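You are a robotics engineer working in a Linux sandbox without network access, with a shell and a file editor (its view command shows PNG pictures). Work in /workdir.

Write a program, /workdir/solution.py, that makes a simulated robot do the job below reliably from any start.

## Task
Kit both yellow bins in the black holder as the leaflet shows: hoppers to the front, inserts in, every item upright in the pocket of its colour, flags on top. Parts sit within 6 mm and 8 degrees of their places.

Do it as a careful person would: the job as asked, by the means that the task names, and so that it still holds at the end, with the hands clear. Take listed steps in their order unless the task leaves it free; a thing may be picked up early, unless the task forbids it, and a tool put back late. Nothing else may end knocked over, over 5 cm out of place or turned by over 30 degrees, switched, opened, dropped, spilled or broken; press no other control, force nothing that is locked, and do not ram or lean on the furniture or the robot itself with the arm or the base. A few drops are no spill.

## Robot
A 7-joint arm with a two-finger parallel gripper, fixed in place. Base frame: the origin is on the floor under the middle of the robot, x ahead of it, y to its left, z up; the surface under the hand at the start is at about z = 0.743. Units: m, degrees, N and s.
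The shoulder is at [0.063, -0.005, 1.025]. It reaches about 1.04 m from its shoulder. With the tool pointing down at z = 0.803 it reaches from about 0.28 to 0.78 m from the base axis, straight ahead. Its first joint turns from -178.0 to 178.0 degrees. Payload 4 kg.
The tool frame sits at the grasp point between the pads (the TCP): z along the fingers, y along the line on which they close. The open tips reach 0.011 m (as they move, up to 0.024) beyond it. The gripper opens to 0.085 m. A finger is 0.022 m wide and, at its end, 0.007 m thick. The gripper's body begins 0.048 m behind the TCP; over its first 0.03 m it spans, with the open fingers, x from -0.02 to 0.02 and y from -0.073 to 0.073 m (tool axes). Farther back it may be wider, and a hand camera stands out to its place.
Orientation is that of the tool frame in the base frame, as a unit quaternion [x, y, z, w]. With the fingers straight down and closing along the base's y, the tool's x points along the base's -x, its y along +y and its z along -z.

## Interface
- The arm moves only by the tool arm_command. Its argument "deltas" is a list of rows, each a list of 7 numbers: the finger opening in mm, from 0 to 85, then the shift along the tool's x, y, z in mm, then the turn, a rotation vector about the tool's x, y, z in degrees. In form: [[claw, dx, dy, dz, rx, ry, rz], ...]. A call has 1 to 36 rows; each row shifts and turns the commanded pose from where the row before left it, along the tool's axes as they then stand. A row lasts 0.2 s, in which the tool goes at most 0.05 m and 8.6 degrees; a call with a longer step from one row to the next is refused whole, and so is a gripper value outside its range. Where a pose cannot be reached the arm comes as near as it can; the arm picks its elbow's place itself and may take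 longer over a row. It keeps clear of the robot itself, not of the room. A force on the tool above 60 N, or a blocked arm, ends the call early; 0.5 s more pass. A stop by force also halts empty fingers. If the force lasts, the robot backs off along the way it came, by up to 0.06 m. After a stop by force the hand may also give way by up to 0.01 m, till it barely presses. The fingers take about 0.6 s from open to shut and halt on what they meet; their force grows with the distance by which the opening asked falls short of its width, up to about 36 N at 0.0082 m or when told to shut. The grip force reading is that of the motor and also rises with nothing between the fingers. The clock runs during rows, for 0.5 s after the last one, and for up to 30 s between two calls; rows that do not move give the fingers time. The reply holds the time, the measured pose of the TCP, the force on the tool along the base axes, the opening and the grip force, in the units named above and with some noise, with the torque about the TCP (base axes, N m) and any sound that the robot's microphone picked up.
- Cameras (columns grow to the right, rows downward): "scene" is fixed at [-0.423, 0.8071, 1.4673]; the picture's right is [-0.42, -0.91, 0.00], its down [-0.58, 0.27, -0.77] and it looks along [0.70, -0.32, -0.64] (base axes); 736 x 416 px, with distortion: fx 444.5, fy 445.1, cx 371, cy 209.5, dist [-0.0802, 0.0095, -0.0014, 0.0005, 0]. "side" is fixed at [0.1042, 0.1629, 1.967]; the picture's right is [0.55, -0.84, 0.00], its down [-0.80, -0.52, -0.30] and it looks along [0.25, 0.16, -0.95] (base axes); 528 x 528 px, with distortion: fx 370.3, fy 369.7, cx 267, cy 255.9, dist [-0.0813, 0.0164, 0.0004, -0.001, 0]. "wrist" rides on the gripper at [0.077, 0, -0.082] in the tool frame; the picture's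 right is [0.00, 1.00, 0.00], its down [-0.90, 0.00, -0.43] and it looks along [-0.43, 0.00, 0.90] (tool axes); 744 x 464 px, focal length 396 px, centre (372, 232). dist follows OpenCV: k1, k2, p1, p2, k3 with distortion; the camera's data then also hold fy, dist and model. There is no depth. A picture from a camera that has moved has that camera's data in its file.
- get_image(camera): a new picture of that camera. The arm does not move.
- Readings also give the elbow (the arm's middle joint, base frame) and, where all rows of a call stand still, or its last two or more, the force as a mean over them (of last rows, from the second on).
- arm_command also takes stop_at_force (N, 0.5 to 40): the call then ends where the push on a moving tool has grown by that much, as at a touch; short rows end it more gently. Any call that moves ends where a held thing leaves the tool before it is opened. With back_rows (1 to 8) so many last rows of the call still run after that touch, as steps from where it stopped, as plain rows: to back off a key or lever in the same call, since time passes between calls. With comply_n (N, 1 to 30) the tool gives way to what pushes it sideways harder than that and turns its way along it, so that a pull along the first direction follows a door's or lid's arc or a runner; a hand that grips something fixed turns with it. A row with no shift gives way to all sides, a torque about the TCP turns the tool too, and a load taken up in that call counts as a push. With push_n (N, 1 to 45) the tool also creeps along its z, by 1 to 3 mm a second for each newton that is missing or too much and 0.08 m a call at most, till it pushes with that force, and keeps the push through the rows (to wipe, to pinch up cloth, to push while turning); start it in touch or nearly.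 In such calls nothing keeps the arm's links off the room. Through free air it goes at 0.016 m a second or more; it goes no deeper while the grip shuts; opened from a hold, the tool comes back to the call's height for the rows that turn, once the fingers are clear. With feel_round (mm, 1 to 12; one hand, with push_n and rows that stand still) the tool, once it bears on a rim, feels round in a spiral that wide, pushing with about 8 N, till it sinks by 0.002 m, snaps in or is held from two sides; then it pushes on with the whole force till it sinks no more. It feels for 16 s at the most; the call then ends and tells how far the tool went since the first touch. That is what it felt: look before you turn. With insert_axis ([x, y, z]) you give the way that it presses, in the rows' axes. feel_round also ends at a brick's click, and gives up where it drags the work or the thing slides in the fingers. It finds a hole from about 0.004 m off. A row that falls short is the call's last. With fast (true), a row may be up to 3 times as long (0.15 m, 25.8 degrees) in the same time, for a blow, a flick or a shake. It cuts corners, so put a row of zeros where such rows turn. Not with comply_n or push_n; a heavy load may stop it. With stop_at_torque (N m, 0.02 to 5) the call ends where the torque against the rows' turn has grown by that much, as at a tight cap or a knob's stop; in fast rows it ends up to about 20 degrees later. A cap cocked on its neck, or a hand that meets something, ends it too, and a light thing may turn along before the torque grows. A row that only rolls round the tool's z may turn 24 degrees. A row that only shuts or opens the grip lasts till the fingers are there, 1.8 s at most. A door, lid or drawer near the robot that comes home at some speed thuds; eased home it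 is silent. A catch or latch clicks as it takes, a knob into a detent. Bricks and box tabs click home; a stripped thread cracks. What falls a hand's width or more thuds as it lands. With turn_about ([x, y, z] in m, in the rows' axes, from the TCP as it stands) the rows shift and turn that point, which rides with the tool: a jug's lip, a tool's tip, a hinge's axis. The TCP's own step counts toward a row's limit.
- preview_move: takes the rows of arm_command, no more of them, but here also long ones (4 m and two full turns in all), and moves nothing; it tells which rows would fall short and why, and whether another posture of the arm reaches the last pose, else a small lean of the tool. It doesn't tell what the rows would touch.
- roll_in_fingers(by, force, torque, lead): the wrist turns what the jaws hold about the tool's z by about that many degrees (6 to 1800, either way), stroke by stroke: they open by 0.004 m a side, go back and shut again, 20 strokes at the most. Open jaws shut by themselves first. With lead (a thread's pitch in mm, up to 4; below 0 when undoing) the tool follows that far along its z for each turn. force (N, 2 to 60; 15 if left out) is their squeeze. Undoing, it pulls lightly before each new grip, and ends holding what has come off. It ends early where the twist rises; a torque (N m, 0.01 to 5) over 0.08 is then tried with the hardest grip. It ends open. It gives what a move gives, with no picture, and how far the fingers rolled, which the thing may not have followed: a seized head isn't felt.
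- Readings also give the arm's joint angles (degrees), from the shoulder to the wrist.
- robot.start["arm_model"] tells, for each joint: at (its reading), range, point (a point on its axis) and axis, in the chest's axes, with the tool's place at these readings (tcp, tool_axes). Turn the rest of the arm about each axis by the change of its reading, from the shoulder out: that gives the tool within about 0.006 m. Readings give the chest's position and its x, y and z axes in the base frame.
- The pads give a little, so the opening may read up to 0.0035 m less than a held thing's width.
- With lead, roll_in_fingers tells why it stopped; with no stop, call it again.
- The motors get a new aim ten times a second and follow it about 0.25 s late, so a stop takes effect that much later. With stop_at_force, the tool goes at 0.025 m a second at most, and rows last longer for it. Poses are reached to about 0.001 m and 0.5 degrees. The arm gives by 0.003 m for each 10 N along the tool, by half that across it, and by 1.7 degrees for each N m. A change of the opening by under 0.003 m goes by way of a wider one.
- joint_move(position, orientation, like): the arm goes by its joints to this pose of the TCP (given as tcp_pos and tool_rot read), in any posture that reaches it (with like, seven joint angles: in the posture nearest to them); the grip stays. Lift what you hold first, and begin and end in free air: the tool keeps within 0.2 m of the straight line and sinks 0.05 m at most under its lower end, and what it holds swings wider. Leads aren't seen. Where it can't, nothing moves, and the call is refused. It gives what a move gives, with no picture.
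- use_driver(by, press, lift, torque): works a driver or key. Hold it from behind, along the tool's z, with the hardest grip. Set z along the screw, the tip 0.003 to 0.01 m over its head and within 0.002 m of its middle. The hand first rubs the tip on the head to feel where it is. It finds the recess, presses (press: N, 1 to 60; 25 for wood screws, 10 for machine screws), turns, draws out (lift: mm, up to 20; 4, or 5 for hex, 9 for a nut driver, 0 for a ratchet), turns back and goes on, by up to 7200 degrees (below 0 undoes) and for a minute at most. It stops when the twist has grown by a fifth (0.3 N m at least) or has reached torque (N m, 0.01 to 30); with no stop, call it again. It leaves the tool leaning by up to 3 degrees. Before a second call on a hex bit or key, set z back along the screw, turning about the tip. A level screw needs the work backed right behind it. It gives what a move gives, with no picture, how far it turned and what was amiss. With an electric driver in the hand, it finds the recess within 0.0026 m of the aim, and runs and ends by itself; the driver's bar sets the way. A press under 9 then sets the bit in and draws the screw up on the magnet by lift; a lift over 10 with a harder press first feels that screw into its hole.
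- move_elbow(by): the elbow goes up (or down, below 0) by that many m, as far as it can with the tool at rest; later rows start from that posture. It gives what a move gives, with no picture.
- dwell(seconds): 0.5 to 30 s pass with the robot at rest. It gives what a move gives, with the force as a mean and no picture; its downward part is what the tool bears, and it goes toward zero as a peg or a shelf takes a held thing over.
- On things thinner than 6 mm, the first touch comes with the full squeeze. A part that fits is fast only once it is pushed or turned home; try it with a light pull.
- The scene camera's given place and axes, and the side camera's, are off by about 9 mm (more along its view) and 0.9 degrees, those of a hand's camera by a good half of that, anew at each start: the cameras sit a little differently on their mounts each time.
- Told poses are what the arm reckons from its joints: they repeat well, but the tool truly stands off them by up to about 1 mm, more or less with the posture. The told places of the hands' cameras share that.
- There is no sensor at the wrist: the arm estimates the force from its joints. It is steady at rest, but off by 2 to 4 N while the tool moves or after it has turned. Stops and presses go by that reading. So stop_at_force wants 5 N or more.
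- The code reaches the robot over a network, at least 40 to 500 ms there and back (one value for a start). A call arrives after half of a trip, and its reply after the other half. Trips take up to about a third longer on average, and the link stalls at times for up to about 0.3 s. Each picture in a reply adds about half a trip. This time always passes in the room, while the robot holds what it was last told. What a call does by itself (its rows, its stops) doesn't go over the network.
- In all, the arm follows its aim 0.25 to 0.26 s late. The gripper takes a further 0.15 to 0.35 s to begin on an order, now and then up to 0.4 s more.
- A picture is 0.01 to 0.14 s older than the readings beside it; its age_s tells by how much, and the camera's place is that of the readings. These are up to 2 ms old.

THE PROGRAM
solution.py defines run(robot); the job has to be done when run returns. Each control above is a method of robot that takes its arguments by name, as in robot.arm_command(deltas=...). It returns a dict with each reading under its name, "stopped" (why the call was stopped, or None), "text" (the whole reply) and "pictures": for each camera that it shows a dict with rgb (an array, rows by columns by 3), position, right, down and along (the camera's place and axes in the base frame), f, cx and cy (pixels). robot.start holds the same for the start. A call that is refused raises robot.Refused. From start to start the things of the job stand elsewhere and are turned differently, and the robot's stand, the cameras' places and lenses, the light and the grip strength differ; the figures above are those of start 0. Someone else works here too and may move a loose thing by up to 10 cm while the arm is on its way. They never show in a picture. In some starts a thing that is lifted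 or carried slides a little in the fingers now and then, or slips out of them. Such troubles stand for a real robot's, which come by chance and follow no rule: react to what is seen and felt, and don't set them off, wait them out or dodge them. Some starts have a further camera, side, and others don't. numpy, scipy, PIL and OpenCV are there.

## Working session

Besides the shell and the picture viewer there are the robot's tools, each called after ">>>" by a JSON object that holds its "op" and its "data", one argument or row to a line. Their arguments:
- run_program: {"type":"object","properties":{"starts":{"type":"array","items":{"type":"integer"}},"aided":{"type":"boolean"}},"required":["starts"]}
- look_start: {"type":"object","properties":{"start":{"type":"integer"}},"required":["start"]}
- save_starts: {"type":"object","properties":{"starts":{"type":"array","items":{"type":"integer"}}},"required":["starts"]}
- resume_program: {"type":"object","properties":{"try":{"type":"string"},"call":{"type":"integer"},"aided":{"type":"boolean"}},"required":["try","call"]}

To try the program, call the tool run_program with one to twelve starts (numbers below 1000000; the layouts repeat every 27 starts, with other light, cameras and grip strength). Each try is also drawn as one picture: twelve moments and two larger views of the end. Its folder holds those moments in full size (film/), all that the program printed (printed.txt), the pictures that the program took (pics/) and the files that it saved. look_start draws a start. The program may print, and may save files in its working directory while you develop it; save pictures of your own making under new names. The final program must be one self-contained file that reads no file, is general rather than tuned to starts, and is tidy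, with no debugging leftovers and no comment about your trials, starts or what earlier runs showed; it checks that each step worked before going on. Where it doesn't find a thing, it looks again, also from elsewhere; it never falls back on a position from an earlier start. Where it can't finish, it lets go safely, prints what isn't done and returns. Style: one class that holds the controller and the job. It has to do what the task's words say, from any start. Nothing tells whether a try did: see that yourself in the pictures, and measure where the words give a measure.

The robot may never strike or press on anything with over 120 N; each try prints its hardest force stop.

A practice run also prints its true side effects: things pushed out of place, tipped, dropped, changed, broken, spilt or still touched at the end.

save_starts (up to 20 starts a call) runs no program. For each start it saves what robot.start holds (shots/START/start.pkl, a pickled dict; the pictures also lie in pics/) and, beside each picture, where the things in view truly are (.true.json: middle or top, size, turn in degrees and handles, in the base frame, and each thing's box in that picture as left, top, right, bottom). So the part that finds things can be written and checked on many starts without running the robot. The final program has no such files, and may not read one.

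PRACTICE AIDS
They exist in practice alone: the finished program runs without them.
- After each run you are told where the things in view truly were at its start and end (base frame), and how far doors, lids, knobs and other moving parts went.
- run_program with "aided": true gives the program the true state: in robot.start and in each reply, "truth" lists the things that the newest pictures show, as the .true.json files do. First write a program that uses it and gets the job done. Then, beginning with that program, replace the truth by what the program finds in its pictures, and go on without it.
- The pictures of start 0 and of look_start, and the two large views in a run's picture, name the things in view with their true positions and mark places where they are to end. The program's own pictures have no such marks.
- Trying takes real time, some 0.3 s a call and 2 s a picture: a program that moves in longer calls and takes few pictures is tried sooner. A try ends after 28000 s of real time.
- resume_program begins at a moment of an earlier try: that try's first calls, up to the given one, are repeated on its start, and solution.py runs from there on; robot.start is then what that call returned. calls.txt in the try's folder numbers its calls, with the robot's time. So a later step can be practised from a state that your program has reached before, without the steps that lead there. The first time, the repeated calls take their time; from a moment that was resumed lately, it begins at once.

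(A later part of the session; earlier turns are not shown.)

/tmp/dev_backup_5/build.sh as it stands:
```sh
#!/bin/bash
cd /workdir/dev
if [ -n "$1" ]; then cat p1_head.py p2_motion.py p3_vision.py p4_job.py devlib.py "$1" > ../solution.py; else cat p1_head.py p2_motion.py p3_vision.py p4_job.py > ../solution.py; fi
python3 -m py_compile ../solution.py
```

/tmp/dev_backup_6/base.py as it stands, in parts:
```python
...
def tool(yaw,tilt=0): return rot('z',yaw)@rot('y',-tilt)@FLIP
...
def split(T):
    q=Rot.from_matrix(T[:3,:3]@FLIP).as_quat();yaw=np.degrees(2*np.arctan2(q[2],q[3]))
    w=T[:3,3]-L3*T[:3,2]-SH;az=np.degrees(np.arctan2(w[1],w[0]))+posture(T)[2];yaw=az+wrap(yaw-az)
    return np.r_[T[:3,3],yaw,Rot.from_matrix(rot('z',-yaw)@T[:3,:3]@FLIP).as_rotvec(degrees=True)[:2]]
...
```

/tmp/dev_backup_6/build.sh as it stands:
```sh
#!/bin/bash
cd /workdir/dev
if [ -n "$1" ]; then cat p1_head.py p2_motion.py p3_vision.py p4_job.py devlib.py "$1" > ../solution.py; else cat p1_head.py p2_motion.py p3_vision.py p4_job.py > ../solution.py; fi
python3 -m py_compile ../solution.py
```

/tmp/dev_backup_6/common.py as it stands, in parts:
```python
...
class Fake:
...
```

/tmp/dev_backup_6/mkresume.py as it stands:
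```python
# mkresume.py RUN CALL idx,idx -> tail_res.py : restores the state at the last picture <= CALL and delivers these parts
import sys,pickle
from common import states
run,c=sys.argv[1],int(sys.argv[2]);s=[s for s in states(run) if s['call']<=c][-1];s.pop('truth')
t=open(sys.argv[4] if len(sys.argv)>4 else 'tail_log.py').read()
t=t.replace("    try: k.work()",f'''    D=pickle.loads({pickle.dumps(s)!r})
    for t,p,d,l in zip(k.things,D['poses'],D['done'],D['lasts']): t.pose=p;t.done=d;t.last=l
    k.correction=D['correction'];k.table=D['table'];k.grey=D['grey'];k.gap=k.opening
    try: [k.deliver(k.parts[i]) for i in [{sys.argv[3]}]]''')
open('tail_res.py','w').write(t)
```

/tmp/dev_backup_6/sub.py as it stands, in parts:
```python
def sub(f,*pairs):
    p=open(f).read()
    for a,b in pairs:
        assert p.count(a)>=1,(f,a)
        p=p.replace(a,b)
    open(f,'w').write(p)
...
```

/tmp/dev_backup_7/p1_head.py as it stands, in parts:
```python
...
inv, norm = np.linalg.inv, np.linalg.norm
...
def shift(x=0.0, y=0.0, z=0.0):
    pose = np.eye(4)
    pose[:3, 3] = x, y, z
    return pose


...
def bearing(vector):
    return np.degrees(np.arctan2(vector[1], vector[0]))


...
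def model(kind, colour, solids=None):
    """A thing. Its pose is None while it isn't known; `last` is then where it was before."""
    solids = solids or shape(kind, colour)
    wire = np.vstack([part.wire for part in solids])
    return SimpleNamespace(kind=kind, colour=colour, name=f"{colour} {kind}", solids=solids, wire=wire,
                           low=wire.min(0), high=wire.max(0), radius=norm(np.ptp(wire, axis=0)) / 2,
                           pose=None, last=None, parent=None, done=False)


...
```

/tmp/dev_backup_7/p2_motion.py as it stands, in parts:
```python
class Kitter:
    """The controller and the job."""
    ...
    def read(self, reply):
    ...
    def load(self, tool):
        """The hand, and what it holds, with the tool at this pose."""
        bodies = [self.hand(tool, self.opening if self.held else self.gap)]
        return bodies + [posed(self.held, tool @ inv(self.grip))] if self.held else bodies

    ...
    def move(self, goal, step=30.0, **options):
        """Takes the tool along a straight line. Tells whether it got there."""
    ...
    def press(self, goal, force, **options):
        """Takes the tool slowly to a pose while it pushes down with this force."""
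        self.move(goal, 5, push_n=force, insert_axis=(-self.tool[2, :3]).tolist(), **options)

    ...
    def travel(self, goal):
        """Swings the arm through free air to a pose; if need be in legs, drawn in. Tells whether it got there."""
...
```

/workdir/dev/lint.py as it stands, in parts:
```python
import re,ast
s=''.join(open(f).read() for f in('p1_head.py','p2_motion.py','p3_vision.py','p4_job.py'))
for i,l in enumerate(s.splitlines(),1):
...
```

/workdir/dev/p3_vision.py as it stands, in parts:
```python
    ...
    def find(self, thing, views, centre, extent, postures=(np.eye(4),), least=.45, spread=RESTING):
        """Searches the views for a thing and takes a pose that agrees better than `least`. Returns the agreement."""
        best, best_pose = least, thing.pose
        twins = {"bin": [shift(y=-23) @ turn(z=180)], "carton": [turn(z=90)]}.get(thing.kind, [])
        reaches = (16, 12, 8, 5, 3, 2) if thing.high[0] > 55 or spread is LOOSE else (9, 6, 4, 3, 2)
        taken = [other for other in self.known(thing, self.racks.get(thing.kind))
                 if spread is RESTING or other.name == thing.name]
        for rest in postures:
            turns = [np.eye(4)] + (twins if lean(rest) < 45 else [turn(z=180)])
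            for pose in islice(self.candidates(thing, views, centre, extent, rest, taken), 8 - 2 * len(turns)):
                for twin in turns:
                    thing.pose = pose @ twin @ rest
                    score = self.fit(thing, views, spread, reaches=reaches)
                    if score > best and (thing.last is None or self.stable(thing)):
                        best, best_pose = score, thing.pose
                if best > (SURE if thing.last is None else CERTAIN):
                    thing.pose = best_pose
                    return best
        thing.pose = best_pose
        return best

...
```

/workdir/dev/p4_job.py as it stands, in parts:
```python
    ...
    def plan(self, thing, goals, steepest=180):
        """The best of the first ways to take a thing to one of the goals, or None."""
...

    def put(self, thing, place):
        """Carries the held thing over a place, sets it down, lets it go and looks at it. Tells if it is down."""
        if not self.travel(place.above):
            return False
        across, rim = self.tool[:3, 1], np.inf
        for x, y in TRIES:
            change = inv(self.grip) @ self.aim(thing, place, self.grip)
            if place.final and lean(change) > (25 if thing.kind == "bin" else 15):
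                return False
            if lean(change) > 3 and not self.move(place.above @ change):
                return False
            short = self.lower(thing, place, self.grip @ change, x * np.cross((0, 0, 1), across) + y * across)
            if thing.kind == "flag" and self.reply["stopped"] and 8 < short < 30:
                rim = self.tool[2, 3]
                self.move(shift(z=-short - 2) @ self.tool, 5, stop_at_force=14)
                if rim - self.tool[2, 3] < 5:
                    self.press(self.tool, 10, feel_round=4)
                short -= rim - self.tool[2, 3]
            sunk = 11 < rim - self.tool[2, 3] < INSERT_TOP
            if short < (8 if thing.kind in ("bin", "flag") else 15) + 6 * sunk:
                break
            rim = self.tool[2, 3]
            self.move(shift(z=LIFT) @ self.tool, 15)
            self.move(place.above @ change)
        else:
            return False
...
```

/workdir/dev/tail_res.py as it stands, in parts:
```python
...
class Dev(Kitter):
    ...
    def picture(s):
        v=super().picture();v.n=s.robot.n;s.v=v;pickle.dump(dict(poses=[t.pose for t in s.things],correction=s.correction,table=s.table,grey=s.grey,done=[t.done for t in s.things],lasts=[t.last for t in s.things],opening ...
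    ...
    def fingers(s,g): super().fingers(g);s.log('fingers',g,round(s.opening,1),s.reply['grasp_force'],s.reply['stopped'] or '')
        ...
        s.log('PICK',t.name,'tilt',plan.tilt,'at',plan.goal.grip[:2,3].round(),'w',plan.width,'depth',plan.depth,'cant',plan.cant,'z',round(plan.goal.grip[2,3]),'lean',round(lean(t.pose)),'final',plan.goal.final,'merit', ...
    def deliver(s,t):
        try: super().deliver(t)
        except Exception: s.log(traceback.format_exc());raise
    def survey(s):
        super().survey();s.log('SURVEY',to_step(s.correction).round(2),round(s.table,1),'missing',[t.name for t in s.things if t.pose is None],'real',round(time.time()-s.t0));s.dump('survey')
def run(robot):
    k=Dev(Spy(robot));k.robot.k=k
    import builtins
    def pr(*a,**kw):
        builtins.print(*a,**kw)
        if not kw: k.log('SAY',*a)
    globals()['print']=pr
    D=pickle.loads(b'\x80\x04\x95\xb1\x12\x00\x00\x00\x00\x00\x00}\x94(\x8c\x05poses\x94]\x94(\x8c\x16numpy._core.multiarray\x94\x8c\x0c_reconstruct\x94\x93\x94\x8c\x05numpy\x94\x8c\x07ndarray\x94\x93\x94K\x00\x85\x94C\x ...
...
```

```bash
cd /workdir/dev && cat > e63.py <<'E'
from sub import sub
import re
sub('p4_job.py',
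('''                self.move(shift(z=-short - 2) @ self.tool, 5, stop_at_force=14)
                if rim - self.tool[2, 3] < 5:
                    self.press(self.tool, 10, feel_round=4)
''','''                self.ease_in(short + 2)
'''),
('''    def put(self, thing, place):''','''    def ease_in(self, depth):
        """Gets a flag off its socket's rim: by a second push or, if it doesn't sink, by feeling round."""
        rim = self.tool[2, 3]
        self.move(shift(z=-depth) @ self.tool, 5, stop_at_force=14)
        if rim - self.tool[2, 3] < 5:
            self.press(self.tool, 10, feel_round=4)

    def put(self, thing, place):'''))
sub('p1_head.py',('''                           pose=None, last=None, parent=None, done=False)''','''                           bulky=np.ptp(wire[:, 0]) > 110, pose=None, last=None, parent=None, done=False)'''))
for f in ('p1_head.py','p2_motion.py','p3_vision.py','p4_job.py'):
    s=open(f).read();print(f,s.count('thing.high[0] > 55'));open(f,'w').write(s.replace('thing.high[0] > 55','thing.bulky'))
E
python3 e63.py && python3 - <<'E'
from common import *
k=Kitter(Fake(0));print(all((t.high[0]>55)==t.bulky for t in k.things),[t.name for t in k.things if t.bulky])
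E
python3 lint.py; ./build.sh; grep -nE 'open\(|pickle|imwrite|truth|import |print\(' ../solution.py; grep -nE '^\s*#' ../solution.py | grep -v -- '-----' | cut -c1-150; awk 'length>120' ../solution.py | wc -l; tail -4 ../solution.py; cp ../solution.py /tmp/final_v1.py; md5sum ../solution.py
```

```text
p1_head.py 1
p2_motion.py 0
p3_vision.py 1
p4_job.py 2
True ['black holder', 'white leaflet', 'wood flag rack', 'yellow bin', 'yellow bin', 'white insert', 'blue insert']
unused ['run', '__init__']
1332 lines
8:from itertools import islice, product, takewhile
9:from types import SimpleNamespace
11:import cv2
12:import numpy as np
13:from scipy.ndimage import maximum_filter
14:from scipy.spatial import ConvexHull, cKDTree
15:from scipy.spatial.transform import Rotation
1258:            print(f"Withdrawing: {trouble}")
1292:                    print(f"{thing.name}: not to be seen")
1304:                    print(f"{thing.name}: no way to take it")
1307:                print(trouble)
1323:                    print("Both kits are complete.")
1326:            print(f"Stopping: {trouble}")
1328:        print("Not done:", ", ".join(thing.name for thing in self.parts if not thing.done))
19:# The leaflet. For each kit: its bay's x, its insert, its flag and its items with their pockets.
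35:# How things are held: the length of pad in use, and the places (x, y, the tips' height, yaw, width).
48:# A bin that is out of reach otherwise is taken with the fingers leaning across its wall; it tips as they shut.
50:# The same for things that have fallen over. The pads then reach past the thing's axis by one of the depths.
60:# Where to set a thing down, try after try: this far beside its place, along the pads and across them.
63:# Hue, its tolerance, least and greatest saturation.
71:# Points on a can's silver ring and bottom, and on a carton's white labels.
77:# Rounds of places to look at, in the holder's frame: x, y, and the tool's yaw and tilt.
87:# The arm and the hand.
98:# How far a fit may shift and turn a thing.
103:# From where the fits of a held thing start.
105:# Shares of a thing's outline that the pictures bear out.
0


def run(robot):
    Kitter(robot).work()
8e2bc4be1e6465cabd592934d388891e  ../solution.py
```

```bash
cd /workdir/dev && python3 - <<'E'
import re,ast
s=open('../solution.py').read();t=ast.parse(s)
names=[a.asname or a.name for n in t.body if isinstance(n,(ast.Import,ast.ImportFrom)) for a in n.names]+[x.id for n in t.body if isinstance(n,ast.Assign) for tg in n.targets for x in ast.walk(tg) if isinstance(x,ast.Name)]
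print([n for n in names if len(re.findall(r'\b'+n+r'\b',s))<2])
for f in ast.walk(t):
    if isinstance(f,ast.FunctionDef):
        loads={x.id for x in ast.walk(f) if isinstance(x,ast.Name) and isinstance(x.ctx,ast.Load)}
        un=[a.arg for a in f.args.args if a.arg not in loads]+[x.id for x in ast.walk(f) if isinstance(x,ast.Name) and isinstance(x.ctx,ast.Store) and x.id not in loads and x.id!='_']
        if un: print(f.name,un)
attrs=set(re.findall(r'self\.(\w+)',s));print([a for a in attrs if len(re.findall(r'\b'+a+r'\b',s))<2])
E
```

```text
['maximum_filter']
[]
```

```bash
cd /workdir/dev && sed -i '/^from scipy.ndimage import maximum_filter$/d' p1_head.py && ./build.sh && cp ../solution.py /tmp/final_v1.py && md5sum ../solution.py && wc -l ../solution.py
```

```text
648a662e3c323712d6cbe2568656cfb6  ../solution.py
1331 ../solution.py
```

>>> {"op": "run_program", "data": {
  "starts": [116,117,118,119,120,121,122,123]
}}

```text
start 116: the program ran to its end; ended at 952 s after 448 calls; force stops 0; side effects: none; picture: runs/038_start116/film.png
truly, at the start (base frame, m): pocket insert middle [0.165, 0.548, 0.802], turned 52.0 degrees; kit bin middle [-0.031, 0.711, 0.803], turned 112.0 degrees; chain spray can middle [0.034, 0.488, 0.804], turned -152.0 degrees; grease cartridge middle [0.513, 0.125, 0.806], turned 19.0 degrees; threadlocker bottle middle [0.577, 0.037, 0.801], turned -59.0 degrees; oil bottle middle [0.054, 0.428, 0.801], turned -24.0 degrees; sensor carton middle [0.59, 0.312, 0.799], turned 19.0 degrees; fuse carton middle [0.342, 0.731, 0.799], turned -54.0 degrees; kit flag middle [0.333, 0.566, 0.767], turned -54.0 degrees; pocket insert middle [0.644, 0.139, 0.802], turned 43.0 degrees; kit bin middle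 [0.791, -0.033, 0.803], turned 124.0 degrees; safety pin carton middle [0.576, -0.08, 0.799], turned -42.0 degrees; shim carton middle [0.448, 0.55, 0.799], turned 85.0 degrees; floor anchor middle [0.459, 0.047, 0.811], turned -46.0 degrees; floor anchor middle [0.501, 0.005, 0.811], turned -43.0 degrees; resin cartridge middle [0.223, 0.243, 0.806], turned 160.0 degrees
truly, at the end (base frame, m): pocket insert middle [0.32, 0.369, 0.812], turned -44.0 degrees; kit bin middle [0.311, 0.362, 0.809], turned 135.0 degrees; chain spray can middle [0.346, 0.435, 0.818], turned -106.0 degrees; grease cartridge middle [0.386, 0.397, 0.82], turned 154.0 degrees; threadlocker bottle middle [0.294, 0.395, 0.815], turned 81.0 degrees; oil bottle middle [0.346, 0.342, 0.815], turned 35.0 degrees; sensor carton middle [0.254, 0.341, 0.813], turned 136.0 degrees; fuse carton middle [0.294, 0.302, 0.813], turned 136.0 degrees; kit flag middle [0.321, 0.369, 0.88], turned -45.0 degrees; pocket insert middle [0.442, 0.247, 0.812], turned -46.0 degrees; kit bin middle [0.433, 0.239, 0.809], turned 135.0 degrees; safety pin carton middle [0.469, 0.314, 0.813], turned -46.0 degrees; shim carton middle [0.509, 0.273, 0.813], turned -45.0 degrees; floor anchor middle [0.416, 0.273, 0.819], turned -95.0 degrees; floor anchor middle [0.468, 0.22, 0.819], turned -90.0 degrees; resin cartridge middle [0.376, 0.222, 0.82], turned 38.0 degrees
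teal bottle: slipped out of the fingers
Both kits are complete.

start 117: the program ran to its end; ended at 941 s after 388 calls; force stops 0; side effects: none; picture: runs/038_start117/film.png
truly, at the start (base frame, m): pocket insert middle [0.497, 0.249, 0.802], turned 4.0 degrees; kit bin middle [0.411, 0.517, 0.803], turned 89.0 degrees; chain spray can middle [0.78, 0.268, 0.804], turned 105.0 degrees; grease cartridge middle [0.618, -0.08, 0.806], turned 15.0 degrees; threadlocker bottle middle [0.294, -0.295, 0.801], turned -93.0 degrees; oil bottle middle [0.367, 0.162, 0.801], turned -72.0 degrees; sensor carton middle [0.592, -0.267, 0.799], turned -79.0 degrees; fuse carton middle [0.389, 0.225, 0.799], turned -73.0 degrees; kit flag middle [0.663, 0.137, 0.767], turned -67.0 degrees; pocket insert middle [0.491, -0.348, 0.802], turned 4.0 degrees; kit bin middle [0.43, -0.599, 0.803], turned -109.0 degrees; safety pin carton middle [0.366, -0.423, 0.799], turned -76.0 degrees; shim carton middle [0.303, 0.391, 0.799], turned -144.0 degrees; floor anchor middle [0.359, -0.295, 0.811], turned -90.0 degrees; floor anchor middle [0.36, -0.355, 0.811], turned -87.0 degrees; resin cartridge middle [0.308, 0.142, 0.806], turned -40.0 degrees
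truly, at the end (base frame, m): pocket insert middle [0.44, 0.034, 0.812], turned -90.0 degrees; kit bin middle [0.427, 0.034, 0.809], turned 90.0 degrees; chain spray can middle [0.505, 0.062, 0.818], turned -179.0 degrees; grease cartridge middle [0.506, 0.006, 0.82], turned 117.0 degrees; threadlocker bottle middle [0.44, 0.07, 0.815], turned 46.0 degrees; oil bottle middle [0.44, -0.003, 0.815], turned 140.0 degrees; sensor carton middle [0.375, 0.062, 0.813], turned 90.0 degrees; fuse carton middle [0.375, 0.007, 0.813], turned -91.0 degrees; kit flag middle [0.44, 0.034, 0.88], turned 90.0 degrees; pocket insert middle [0.44, -0.137, 0.812], turned -90.0 degrees; kit bin middle [0.427, -0.137, 0.809], turned 90.0 degrees; safety pin carton middle [0.507, -0.11, 0.813], turned -90.0 degrees; shim carton middle [0.507, -0.167, 0.813], turned 90.0 degrees; floor anchor middle [0.441, -0.101, 0.819], turned -138.0 degrees; floor anchor middle [0.441, -0.174, 0.819], turned -129.0 degrees; resin cartridge middle [0.375, -0.109, 0.82], turned 140.0 degrees
Both kits are complete.

start 118: the program ran to its end; ended at 942 s after 449 calls; force stops 0; side effects: none; picture: runs/038_start118/film.png
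truly, at the start (base frame, m): pocket insert middle [0.528, 0.236, 0.802], turned -4.0 degrees; kit bin middle [0.46, 0.439, 0.803], turned 86.0 degrees; chain spray can middle [0.327, -0.104, 0.804], turned -91.0 degrees; grease cartridge middle [0.446, -0.313, 0.806], turned 46.0 degrees; threadlocker bottle middle [0.383, -0.459, 0.801], turned -84.0 degrees; oil bottle middle [0.356, 0.116, 0.801], turned -96.0 degrees; sensor carton middle [0.445, -0.387, 0.799], turned -65.0 degrees; fuse carton middle [0.424, 0.247, 0.799], turned -45.0 degrees; kit flag middle [0.645, 0.112, 0.767], turned -97.0 degrees; pocket insert middle [0.556, -0.408, 0.802], turned -5.0 degrees; kit bin middle [0.556, -0.656, 0.803], turned -73.0 degrees; safety pin carton middle [0.369, -0.553, 0.799], turned -103.0 degrees; shim carton middle [0.392, 0.311, 0.799], turned 126.0 degrees; floor anchor middle [0.356, -0.329, 0.811], turned -71.0 degrees; floor anchor middle [0.377, -0.386, 0.811], turned -68.0 degrees; resin cartridge middle [0.422, 0.127, 0.806], turned -92.0 degrees
truly, at the end (base frame, m): pocket insert middle [0.487, -0.012, 0.812], turned -90.0 degrees; kit bin middle [0.475, -0.014, 0.809], turned 90.0 degrees; chain spray can middle [0.553, 0.017, 0.818], turned -13.0 degrees; grease cartridge middle [0.552, -0.04, 0.82], turned 12.0 degrees; threadlocker bottle middle [0.486, 0.025, 0.815], turned 71.0 degrees; oil bottle middle [0.487, -0.048, 0.815], turned 170.0 degrees; sensor carton middle [0.421, 0.017, 0.813], turned 90.0 degrees; fuse carton middle [0.422, -0.04, 0.813], turned -90.0 degrees; kit flag middle [0.486, -0.011, 0.88], turned 90.0 degrees; pocket insert middle [0.485, -0.187, 0.812], turned -90.0 degrees; kit bin middle [0.475, -0.187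, 0.809], turned 90.0 degrees; safety pin carton middle [0.552, -0.159, 0.813], turned -90.0 degrees; shim carton middle [0.55, -0.215, 0.813], turned -90.0 degrees; floor anchor middle [0.485, -0.224, 0.819], turned -115.0 degrees; floor anchor middle [0.485, -0.151, 0.819], turned -112.0 degrees; resin cartridge middle [0.42, -0.16, 0.82], turned 158.0 degrees
white insert: slipped out of the fingers
pink carton: slipped out of the fingers
Both kits are complete.

start 119: the program ran to its end; ended at 849 s after 409 calls; force stops 0; side effects: none; picture: runs/038_start119/film.png
truly, at the start (base frame, m): pocket insert middle [0.303, 0.501, 0.802], turned 48.0 degrees; kit bin middle [0.116, 0.611, 0.803], turned 130.0 degrees; chain spray can middle [0.58, 0.586, 0.804], turned -87.0 degrees; grease cartridge middle [0.513, 0.022, 0.806], turned 160.0 degrees; threadlocker bottle middle [0.68, -0.111, 0.801], turned -29.0 degrees; oil bottle middle [0.275, 0.381, 0.801], turned -78.0 degrees; sensor carton middle [0.688, 0.027, 0.799], turned -20.0 degrees; fuse carton middle [0.349, 0.698, 0.799], turned -55.0 degrees; kit flag middle [0.497, 0.526, 0.767], turned -35.0 degrees; pocket insert middle [0.774, 0.082, 0.802], turned 47.0 degrees; kit bin middle [1.002, -0.054, 0.803], turned 120.0 degrees; safety pin carton middle [0.761, -0.105, 0.799], turned -65.0 degrees; shim carton middle [0.564, 0.472, 0.799], turned 84.0 degrees; floor anchor middle [0.616, -0.009, 0.811], turned -47.0 degrees; floor anchor middle [0.658, -0.052, 0.811], turned -44.0 degrees; resin cartridge middle [0.199, 0.412, 0.806], turned 74.0 degrees
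truly, at the end (base frame, m): pocket insert middle [0.459, 0.299, 0.812], turned -45.0 degrees; kit bin middle [0.451, 0.291, 0.809], turned 135.0 degrees; chain spray can middle [0.486, 0.365, 0.818], turned 178.0 degrees; grease cartridge middle [0.525, 0.326, 0.82], turned 102.0 degrees; threadlocker bottle middle [0.432, 0.326, 0.815], turned -62.0 degrees; oil bottle middle [0.485, 0.273, 0.815], turned 178.0 degrees; sensor carton middle [0.392, 0.272, 0.813], turned -45.0 degrees; fuse carton middle [0.432, 0.232, 0.813], turned 135.0 degrees; kit flag middle [0.458, 0.299, 0.88], turned -45.0 degrees; pocket insert middle [0.582, 0.179, 0.812], turned -45.0 degrees; kit bin middle [0.574, 0.17, 0.809], turned 135.0 degrees; safety pin carton middle [0.609, 0.245, 0.813], turned -45.0 degrees; shim carton middle [0.649, 0.206, 0.813], turned -45.0 degrees; floor anchor middle [0.556, 0.205, 0.819], turned -88.0 degrees; floor anchor middle [0.609, 0.152, 0.819], turned -88.0 degrees; resin cartridge middle [0.515, 0.152, 0.82], turned -42.0 degrees
Both kits are complete.

start 120: the program ran to its end; ended at 953 s after 452 calls; force stops 0; side effects: none; picture: runs/038_start120/film.png
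truly, at the start (base frame, m): pocket insert middle [0.294, 0.549, 0.802], turned 45.0 degrees; kit bin middle [0.136, 0.672, 0.803], turned 136.0 degrees; chain spray can middle [0.29, 0.353, 0.804], turned -31.0 degrees; grease cartridge middle [0.615, 0.085, 0.806], turned -61.0 degrees; threadlocker bottle middle [0.649, -0.091, 0.801], turned -38.0 degrees; oil bottle middle [0.231, 0.428, 0.801], turned -72.0 degrees; sensor carton middle [0.669, 0.013, 0.799], turned -43.0 degrees; fuse carton middle [0.359, 0.698, 0.799], turned -32.0 degrees; kit flag middle [0.45, 0.561, 0.767], turned -78.0 degrees; pocket insert middle [0.738, 0.099, 0.802], turned 47.0 degrees; kit bin middle [0.922, -0.063, 0.803], turned -57.0 degrees; safety pin carton middle [0.71, -0.039, 0.799], turned -60.0 degrees; shim carton middle [0.18, 0.454, 0.799], turned -141.0 degrees; floor anchor middle [0.575, 0.023, 0.811], turned -67.0 degrees; floor anchor middle [0.6, -0.032, 0.811], turned -64.0 degrees; resin cartridge middle [0.218, 0.295, 0.806], turned -166.0 degrees
truly, at the end (base frame, m): pocket insert middle [0.428, 0.333, 0.812], turned -45.0 degrees; kit bin middle [0.419, 0.326, 0.809], turned 135.0 degrees; chain spray can middle [0.455, 0.399, 0.818], turned -20.0 degrees; grease cartridge middle [0.494, 0.36, 0.82], turned -107.0 degrees; threadlocker bottle middle [0.402, 0.359, 0.815], turned 159.0 degrees; oil bottle middle [0.455, 0.307, 0.815], turned 143.0 degrees; sensor carton middle [0.363, 0.305, 0.813], turned 135.0 degrees; fuse carton middle [0.402, 0.265, 0.813], turned -45.0 degrees; kit flag middle [0.429, 0.333, 0.88], turned 135.0 degrees; pocket insert middle [0.546, 0.21, 0.812], turned -45.0 degrees; kit bin middle [0.538, 0.203, 0.809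], turned 135.0 degrees; safety pin carton middle [0.574, 0.276, 0.813], turned -45.0 degrees; shim carton middle [0.614, 0.236, 0.813], turned 135.0 degrees; floor anchor middle [0.521, 0.237, 0.819], turned -120.0 degrees; floor anchor middle [0.572, 0.183, 0.819], turned -106.0 degrees; resin cartridge middle [0.481, 0.183, 0.82], turned 88.0 degrees
purple bottle: slipped out of the fingers
Both kits are complete.

start 121: the program ran to its end; ended at 945 s after 442 calls; force stops 0; side effects: none; picture: runs/038_start121/film.png
truly, at the start (base frame, m): pocket insert middle [0.301, 0.46, 0.802], turned 41.0 degrees; kit bin middle [0.118, 0.639, 0.803], turned 118.0 degrees; chain spray can middle [0.494, 0.458, 0.804], turned 154.0 degrees; grease cartridge middle [0.601, 0.029, 0.806], turned -56.0 degrees; threadlocker bottle middle [0.684, -0.118, 0.801], turned -45.0 degrees; oil bottle middle [0.179, 0.325, 0.801], turned -21.0 degrees; sensor carton middle [0.704, -0.061, 0.799], turned 142.0 degrees; fuse carton middle [0.229, 0.388, 0.799], turned 102.0 degrees; kit flag middle [0.439, 0.544, 0.767], turned -39.0 degrees; pocket insert middle [0.75, 0.034, 0.802], turned 46.0 degrees; kit bin middle [0.921, -0.138, 0.803], turned 144.0 degrees; safety pin carton middle [0.724, 0.196, 0.799], turned 126.0 degrees; shim carton middle [0.054, 0.411, 0.799], turned -25.0 degrees; floor anchor middle [0.575, -0.059, 0.811], turned -57.0 degrees; floor anchor middle [0.609, -0.109, 0.811], turned -54.0 degrees; resin cartridge middle [0.221, 0.263, 0.806], turned 52.0 degrees
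truly, at the end (base frame, m): pocket insert middle [0.426, 0.265, 0.812], turned -45.0 degrees; kit bin middle [0.417, 0.256, 0.809], turned 135.0 degrees; chain spray can middle [0.453, 0.332, 0.818], turned 71.0 degrees; grease cartridge middle [0.493, 0.292, 0.82], turned -72.0 degrees; threadlocker bottle middle [0.4, 0.292, 0.815], turned -103.0 degrees; oil bottle middle [0.452, 0.24, 0.815], turned -139.0 degrees; sensor carton middle [0.36, 0.238, 0.813], turned 135.0 degrees; fuse carton middle [0.4, 0.199, 0.813], turned -45.0 degrees; kit flag middle [0.426, 0.266, 0.88], turned 135.0 degrees; pocket insert middle [0.548, 0.145, 0.812], turned -45.0 degrees; kit bin middle [0.539, 0.137, 0.809], turned 135.0 degrees; safety pin carton middle [0.575, 0.212, 0.813], turned 135.0 degrees; shim carton middle [0.615, 0.173, 0.813], turned 135.0 degrees; floor anchor middle [0.574, 0.12, 0.819], turned -90.0 degrees; floor anchor middle [0.522, 0.172, 0.819], turned -91.0 degrees; resin cartridge middle [0.482, 0.118, 0.82], turned -47.0 degrees
Both kits are complete.

start 122: the program ran to its end; ended at 932 s after 408 calls; force stops 0; side effects: none; picture: runs/038_start122/film.png
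truly, at the start (base frame, m): pocket insert middle [0.296, 0.551, 0.802], turned 42.0 degrees; kit bin middle [0.093, 0.642, 0.803], turned 141.0 degrees; chain spray can middle [0.285, 0.373, 0.804], turned 64.0 degrees; grease cartridge middle [0.602, 0.063, 0.806], turned 144.0 degrees; threadlocker bottle middle [0.653, -0.073, 0.801], turned -51.0 degrees; oil bottle middle [0.246, 0.448, 0.801], turned -18.0 degrees; sensor carton middle [0.746, 0.263, 0.799], turned -118.0 degrees; fuse carton middle [0.397, 0.642, 0.799], turned 36.0 degrees; kit flag middle [0.487, 0.526, 0.767], turned -38.0 degrees; pocket insert middle [0.762, 0.089, 0.802], turned 44.0 degrees; kit bin middle [0.864, -0.142, 0.803], turned 137.0 degrees; safety pin carton middle [0.733, -0.081, 0.799], turned 28.0 degrees; shim carton middle [0.174, 0.482, 0.799], turned 156.0 degrees; floor anchor middle [0.562, 0.018, 0.811], turned -51.0 degrees; floor anchor middle [0.601, -0.027, 0.811], turned -48.0 degrees; resin cartridge middle [0.601, 0.421, 0.806], turned -65.0 degrees
truly, at the end (base frame, m): pocket insert middle [0.426, 0.335, 0.812], turned -45.0 degrees; kit bin middle [0.418, 0.326, 0.809], turned 135.0 degrees; chain spray can middle [0.454, 0.401, 0.818], turned 98.0 degrees; grease cartridge middle [0.493, 0.362, 0.82], turned 89.0 degrees; threadlocker bottle middle [0.4, 0.36, 0.815], turned 86.0 degrees; oil bottle middle [0.452, 0.309, 0.815], turned -133.0 degrees; sensor carton middle [0.359, 0.308, 0.813], turned -45.0 degrees; fuse carton middle [0.4, 0.268, 0.813], turned -45.0 degrees; kit flag middle [0.426, 0.335, 0.88], turned -45.0 degrees; pocket insert middle [0.547, 0.208, 0.812], turned -46.0 degrees; kit bin middle [0.537, 0.201, 0.809],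 turned 134.0 degrees; safety pin carton middle [0.575, 0.275, 0.813], turned -46.0 degrees; shim carton middle [0.614, 0.235, 0.813], turned -46.0 degrees; floor anchor middle [0.521, 0.235, 0.819], turned -98.0 degrees; floor anchor middle [0.573, 0.182, 0.819], turned -92.0 degrees; resin cartridge middle [0.481, 0.183, 0.82], turned -143.0 degrees
Both kits are complete.

start 123: the program ran to its end; ended at 813 s after 389 calls; force stops 0; side effects: none; picture: runs/038_start123/film.png
truly, at the start (base frame, m): pocket insert middle [0.232, 0.535, 0.802], turned 46.0 degrees; kit bin middle [0.047, 0.711, 0.803], turned 154.0 degrees; chain spray can middle [0.212, 0.402, 0.804], turned -53.0 degrees; grease cartridge middle [0.628, 0.349, 0.806], turned -12.0 degrees; threadlocker bottle middle [0.7, -0.041, 0.801], turned -33.0 degrees; oil bottle middle [0.117, 0.399, 0.801], turned -47.0 degrees; sensor carton middle [0.482, 0.032, 0.799], turned -19.0 degrees; fuse carton middle [0.142, 0.444, 0.799], turned -41.0 degrees; kit flag middle [0.364, 0.608, 0.767], turned -43.0 degrees; pocket insert middle [0.704, 0.098, 0.802], turned 47.0 degrees; kit bin middle [0.823, -0.084, 0.803], turned 134.0 degrees; safety pin carton middle [0.515, -0.026, 0.799], turned -161.0 degrees; shim carton middle [0.083, 0.531, 0.799], turned 53.0 degrees; floor anchor middle [0.537, 0.069, 0.811], turned -20.0 degrees; floor anchor middle [0.593, 0.05, 0.811], turned -17.0 degrees; resin cartridge middle [0.158, 0.346, 0.806], turned -138.0 degrees
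truly, at the end (base frame, m): pocket insert middle [0.356, 0.337, 0.812], turned -45.0 degrees; kit bin middle [0.347, 0.327, 0.809], turned 135.0 degrees; chain spray can middle [0.383, 0.404, 0.818], turned 10.0 degrees; grease cartridge middle [0.423, 0.364, 0.82], turned -88.0 degrees; threadlocker bottle middle [0.33, 0.363, 0.815], turned 107.0 degrees; oil bottle middle [0.383, 0.311, 0.815], turned -171.0 degrees; sensor carton middle [0.291, 0.31, 0.813], turned 135.0 degrees; fuse carton middle [0.329, 0.272, 0.813], turned 135.0 degrees; kit flag middle [0.356, 0.337, 0.88], turned -45.0 degrees; pocket insert middle [0.478, 0.216, 0.812], turned -45.0 degrees; kit bin middle [0.468, 0.206, 0.809], turned 135.0 degrees; safety pin carton middle [0.506, 0.283, 0.813], turned 135.0 degrees; shim carton middle [0.545, 0.242, 0.813], turned -45.0 degrees; floor anchor middle [0.451, 0.242, 0.819], turned -77.0 degrees; floor anchor middle [0.504, 0.19, 0.819], turned -73.0 degrees; resin cartridge middle [0.412, 0.189, 0.82], turned 105.0 degrees
Both kits are complete.
```

```bash
cd /workdir/dev; ls ../runs/038_start116 ../runs/038_start116/film | tr '\n' ' '; cat > t49.py <<'E'
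import sys,glob,os,cv2,numpy as np
T=[]
for run in sys.argv[1:]:
    F=sorted(glob.glob(f'../runs/{run}/pics/*wrist.png'),key=lambda x:int(os.path.basename(x).split('_')[0]))
    im=cv2.imread(F[-2])[60:400,140:610].copy();cv2.putText(im,run,(2,16),0,.55,(0,0,255),2);T.append(im)
while len(T)%4: T.append(0*T[0])
cv2.imwrite('m.png',np.vstack([np.hstack(T[i:i+4]) for i in range(0,len(T),4)]))
E
python3 t49.py $(ls ../runs | grep ^038)
```

```text
../runs/038_start116: calls.txt film film.png pics printed.txt solution.py  ../runs/038_start116/film: 00_0s.png 01_34s.png 02_104s.png 03_135s.png 04_175s.png 05_221s.png 06_310s.png 07_385s.png 08_477s.png 09_592s.png 10_818s.png 11_952s.png 
```

View /workdir/dev/m.png

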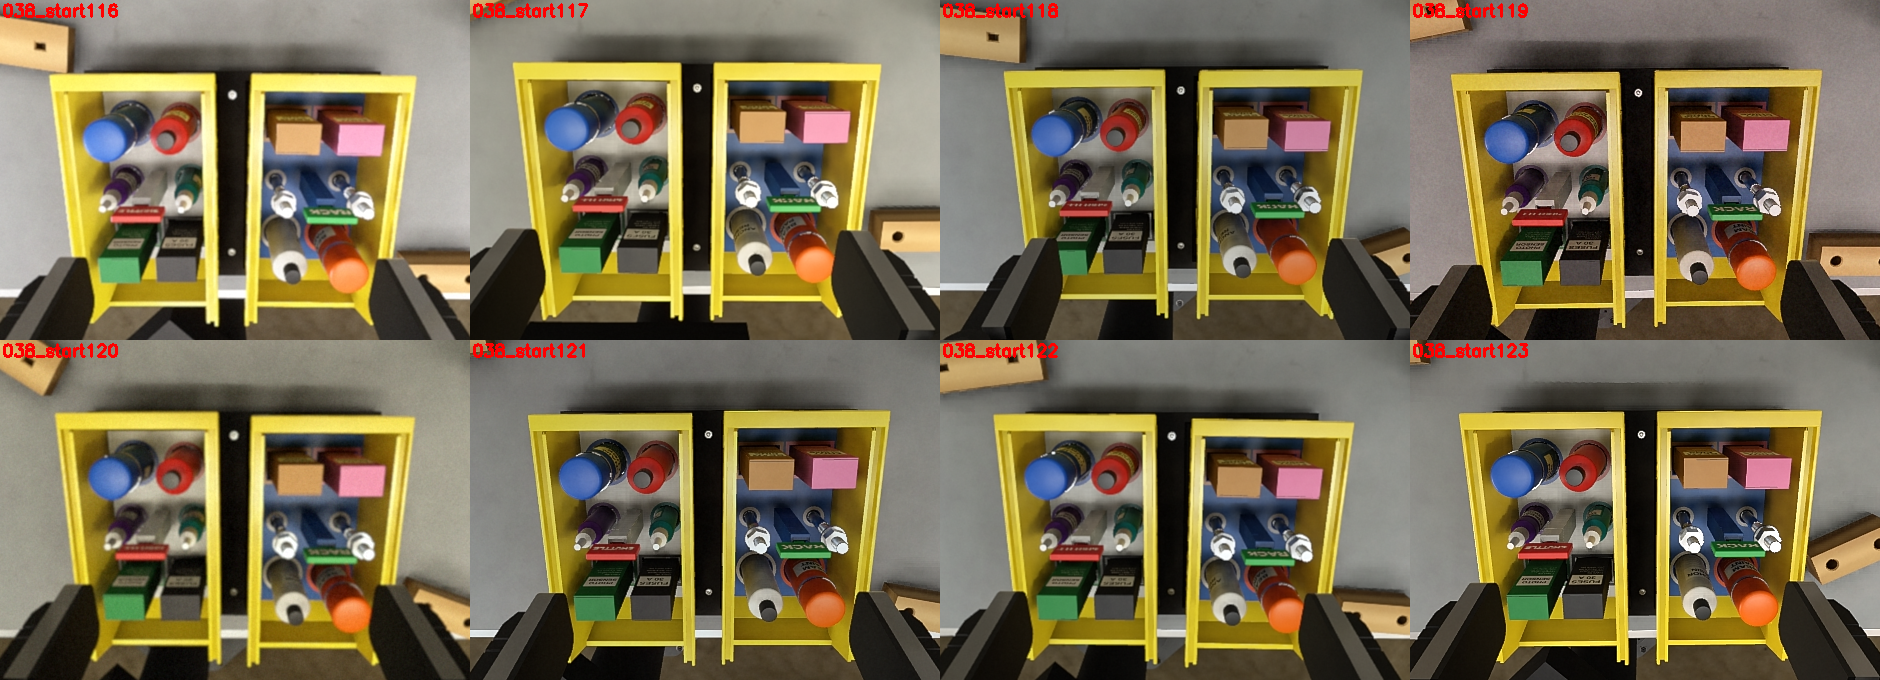

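```bash
cd /workdir/dev; ls ../shots | tr '\n' ' '; ls ../shots/14 ../shots/14/pics; python3 - <<'E'
import json,glob
f=glob.glob('../shots/14/**/*scene*.true.json',recursive=True)[0];d=json.load(open(f));print(type(d), d.keys() if isinstance(d,dict) else len(d));print(str(d)[:900])
E
```

```text
0 1 10 11 12 13 14 15 16 17 18 19 2 20 21 22 23 24 25 26 27 28 29 3 30 31 32 33 34 35 36 37 38 39 4 5 6 7 8 9 ../shots/14:
pics
start.pkl

../shots/14/pics:
000_scene.json
000_scene.png
000_scene.true.json
000_side.json
000_side.png
000_side.true.json
000_wrist.json
000_wrist.png
000_wrist.true.json
<class 'dict'> dict_keys(['time_s', 'things'])
{'time_s': 0.0, 'things': [{'name': 'pocket insert', 'centre': [0.296, 0.551, 0.802], 'size': [0.114, 0.204, 0.125], 'yaw': 42.0, 'tilt': 0, 'foot_top_z': [0.74, 0.865], 'box': [304, 223, 366, 273]}, {'name': 'kit bin', 'centre': [0.093, 0.642, 0.803], 'size': [0.142, 0.269, 0.127], 'yaw': 141.0, 'tilt': 0, 'foot_top_z': [0.74, 0.867], 'box': [265, 253, 363, 335]}, {'name': 'chain spray can', 'centre': [0.285, 0.373, 0.804], 'size': [0.04, 0.04, 0.128], 'yaw': 64.0, 'tilt': 0, 'foot_top_z': [0.74, 0.868], 'box': [380, 221, 392, 252]}, {'name': 'grease cartridge', 'centre': [0.602, 0.063, 0.806], 'size': [0.035, 0.035, 0.133], 'yaw': 144.0, 'tilt': 0, 'foot_top_z': [0.74, 0.873], 'box': [439, 149, 451, 178]}, {'name': 'threadlocker bottle', 'centre': [0.653, -0.073, 0.801], 'size': [0.026, 0.026, 0.122], 'yaw': -51.0, 'tilt': 0, 'foot_top_z': [0.74, 0.862], 'box': [468, 140, 477, 163]}, {
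```

View /workdir/runs/038_start122/film.png

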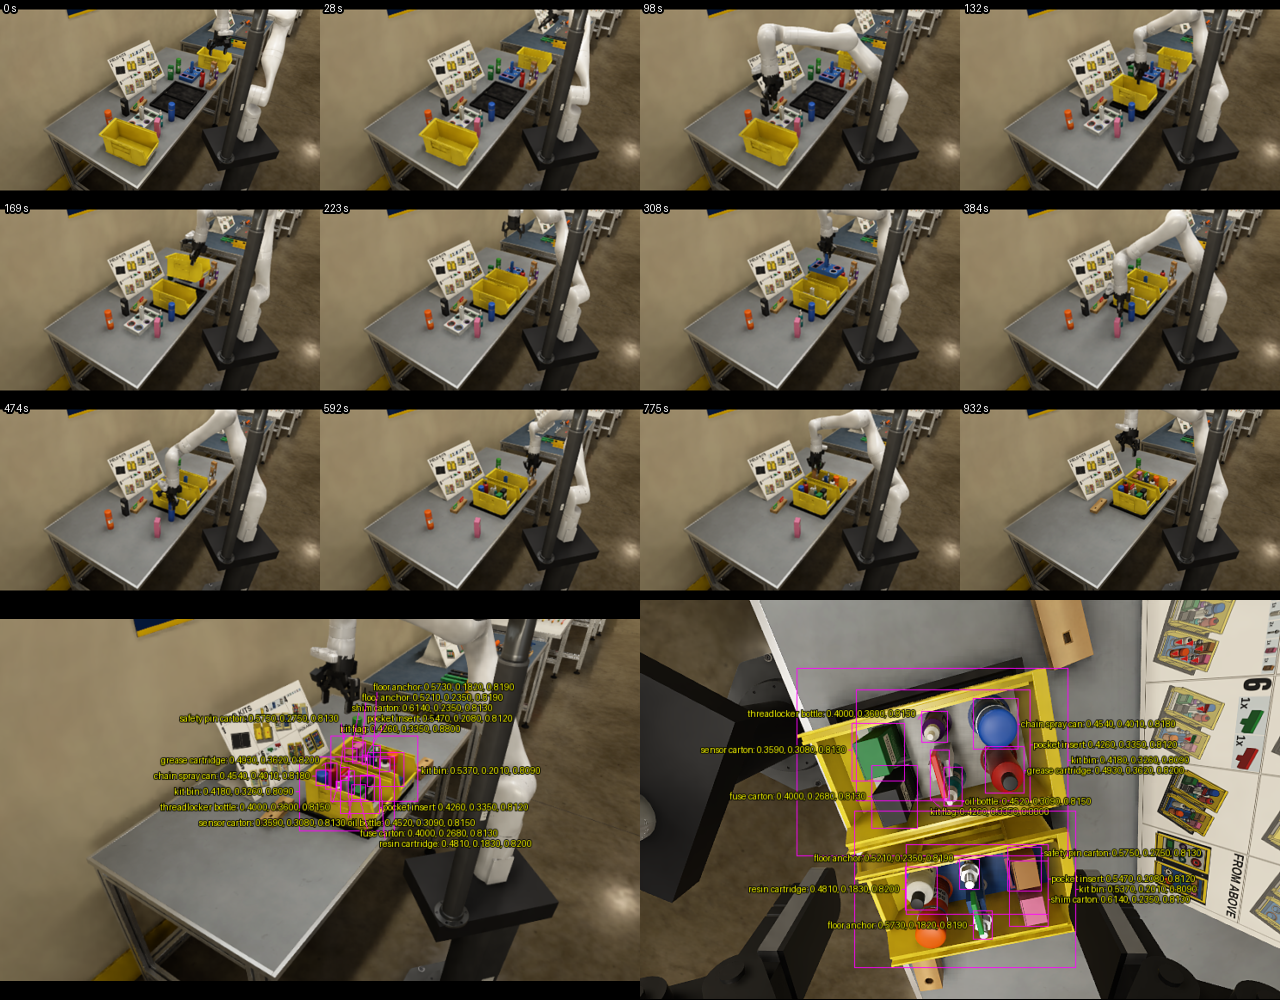

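```bash
cd /workdir/dev; grep -l "shift(bay" /tmp/dev_backup*/p*.py ../runs/*/solution.py | while read f; do echo $f $(grep -o "shift(bay[^)]*)" $f | head -1); done | awk '{k=$2 $3 $4; if(k!=p) print; p=k}'
```

```text
/tmp/dev_backup_1/p2_motion.py shift(bay, 3, BAY_FLOOR)
../runs/007_start9/solution.py shift(bay, 0, BAY_FLOOR)
../runs/010_start9/solution.py shift(bay, 3, BAY_FLOOR)
```

View /workdir/start0/pics/000_wrist.png

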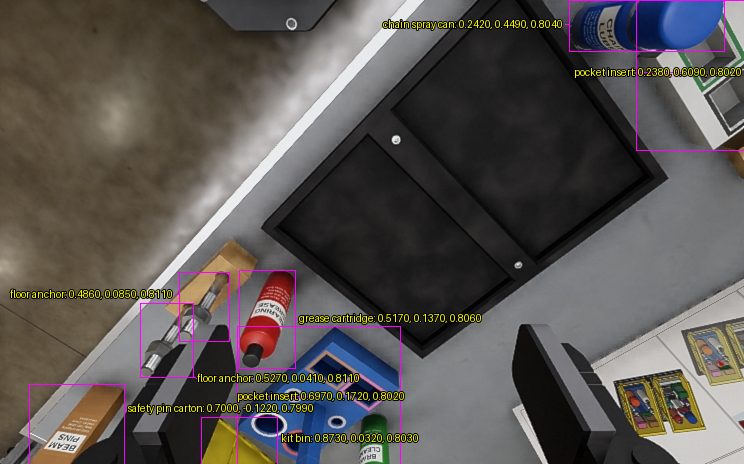

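```bash
cd /workdir/dev && grep PICK ../runs/036_start104/log.txt | head -3 | cut -c1-70 && python3 - <<'E'
t=open('tail_log.py').read()
t=t.replace('''    def survey(s):''','''    def deliver(s,t):
        t.done=False;plan=s.plan(t,[t.pose]);st=plan.start;s.fingers(st.gap);s.travel(st.above);s.move(t.pose@st.grip,stop_at_force=8);s.fingers(0)
        H=s.holder.pose;home=s.tool;print('holder',H[:3,3].round(1),bearing(H[:2,1]).round(2))
        def tell(w):
            s.picture()
            for d in s.robot.truth:
                if d['name']=='kit bin' and norm(np.multiply(d['centre'][:2],1000)-t.pose[:2,3])<50: print(w,d['centre'],d['yaw'],d['tilt'],d['foot_top_z'],'tool',(H[:3,:3].T@(s.tool-home)[:3,3]).round(1),s.reply['wrist_force'],bool(s.reply['stopped']))
        tell('home')
        for w in ((0,3,0),(0,6,0),(0,9,0),(0,0,0),(0,-3,0),(0,-6,0),(0,-9,0),(0,-12,0),(0,-1,0),(4,0,0),(7,0,0),(-4,0,0),(-7,0,0),(0,0,0)):
            s.move(shift(*H[:3,:3]@w)@home,2,stop_at_force=15);tell(w)
        s.fingers(st.gap);s.move(st.above)
    def survey(s):''')
open('tail_play.py','w').write(t)
E
C=$(grep PICK ../runs/036_start104/log.txt | sed -n 2p | cut -d' ' -f1 | tr -d '#'); echo $C; python3 mkresume.py 036_start104 $C 0 tail_play.py && ./build.sh tail_res.py
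```

```text
#22 t50.0 PICK yellow bin tilt 0 at [-66. -12.] w 11 depth 0 cant 0 z 
#42 t121.4 PICK yellow bin tilt 10 at [-66. -46.] w 11 depth 0 cant 0 
#62 t159.2 PICK white insert tilt 0 at [-0.  0.] w 18 depth 0 cant 0 z
42
```

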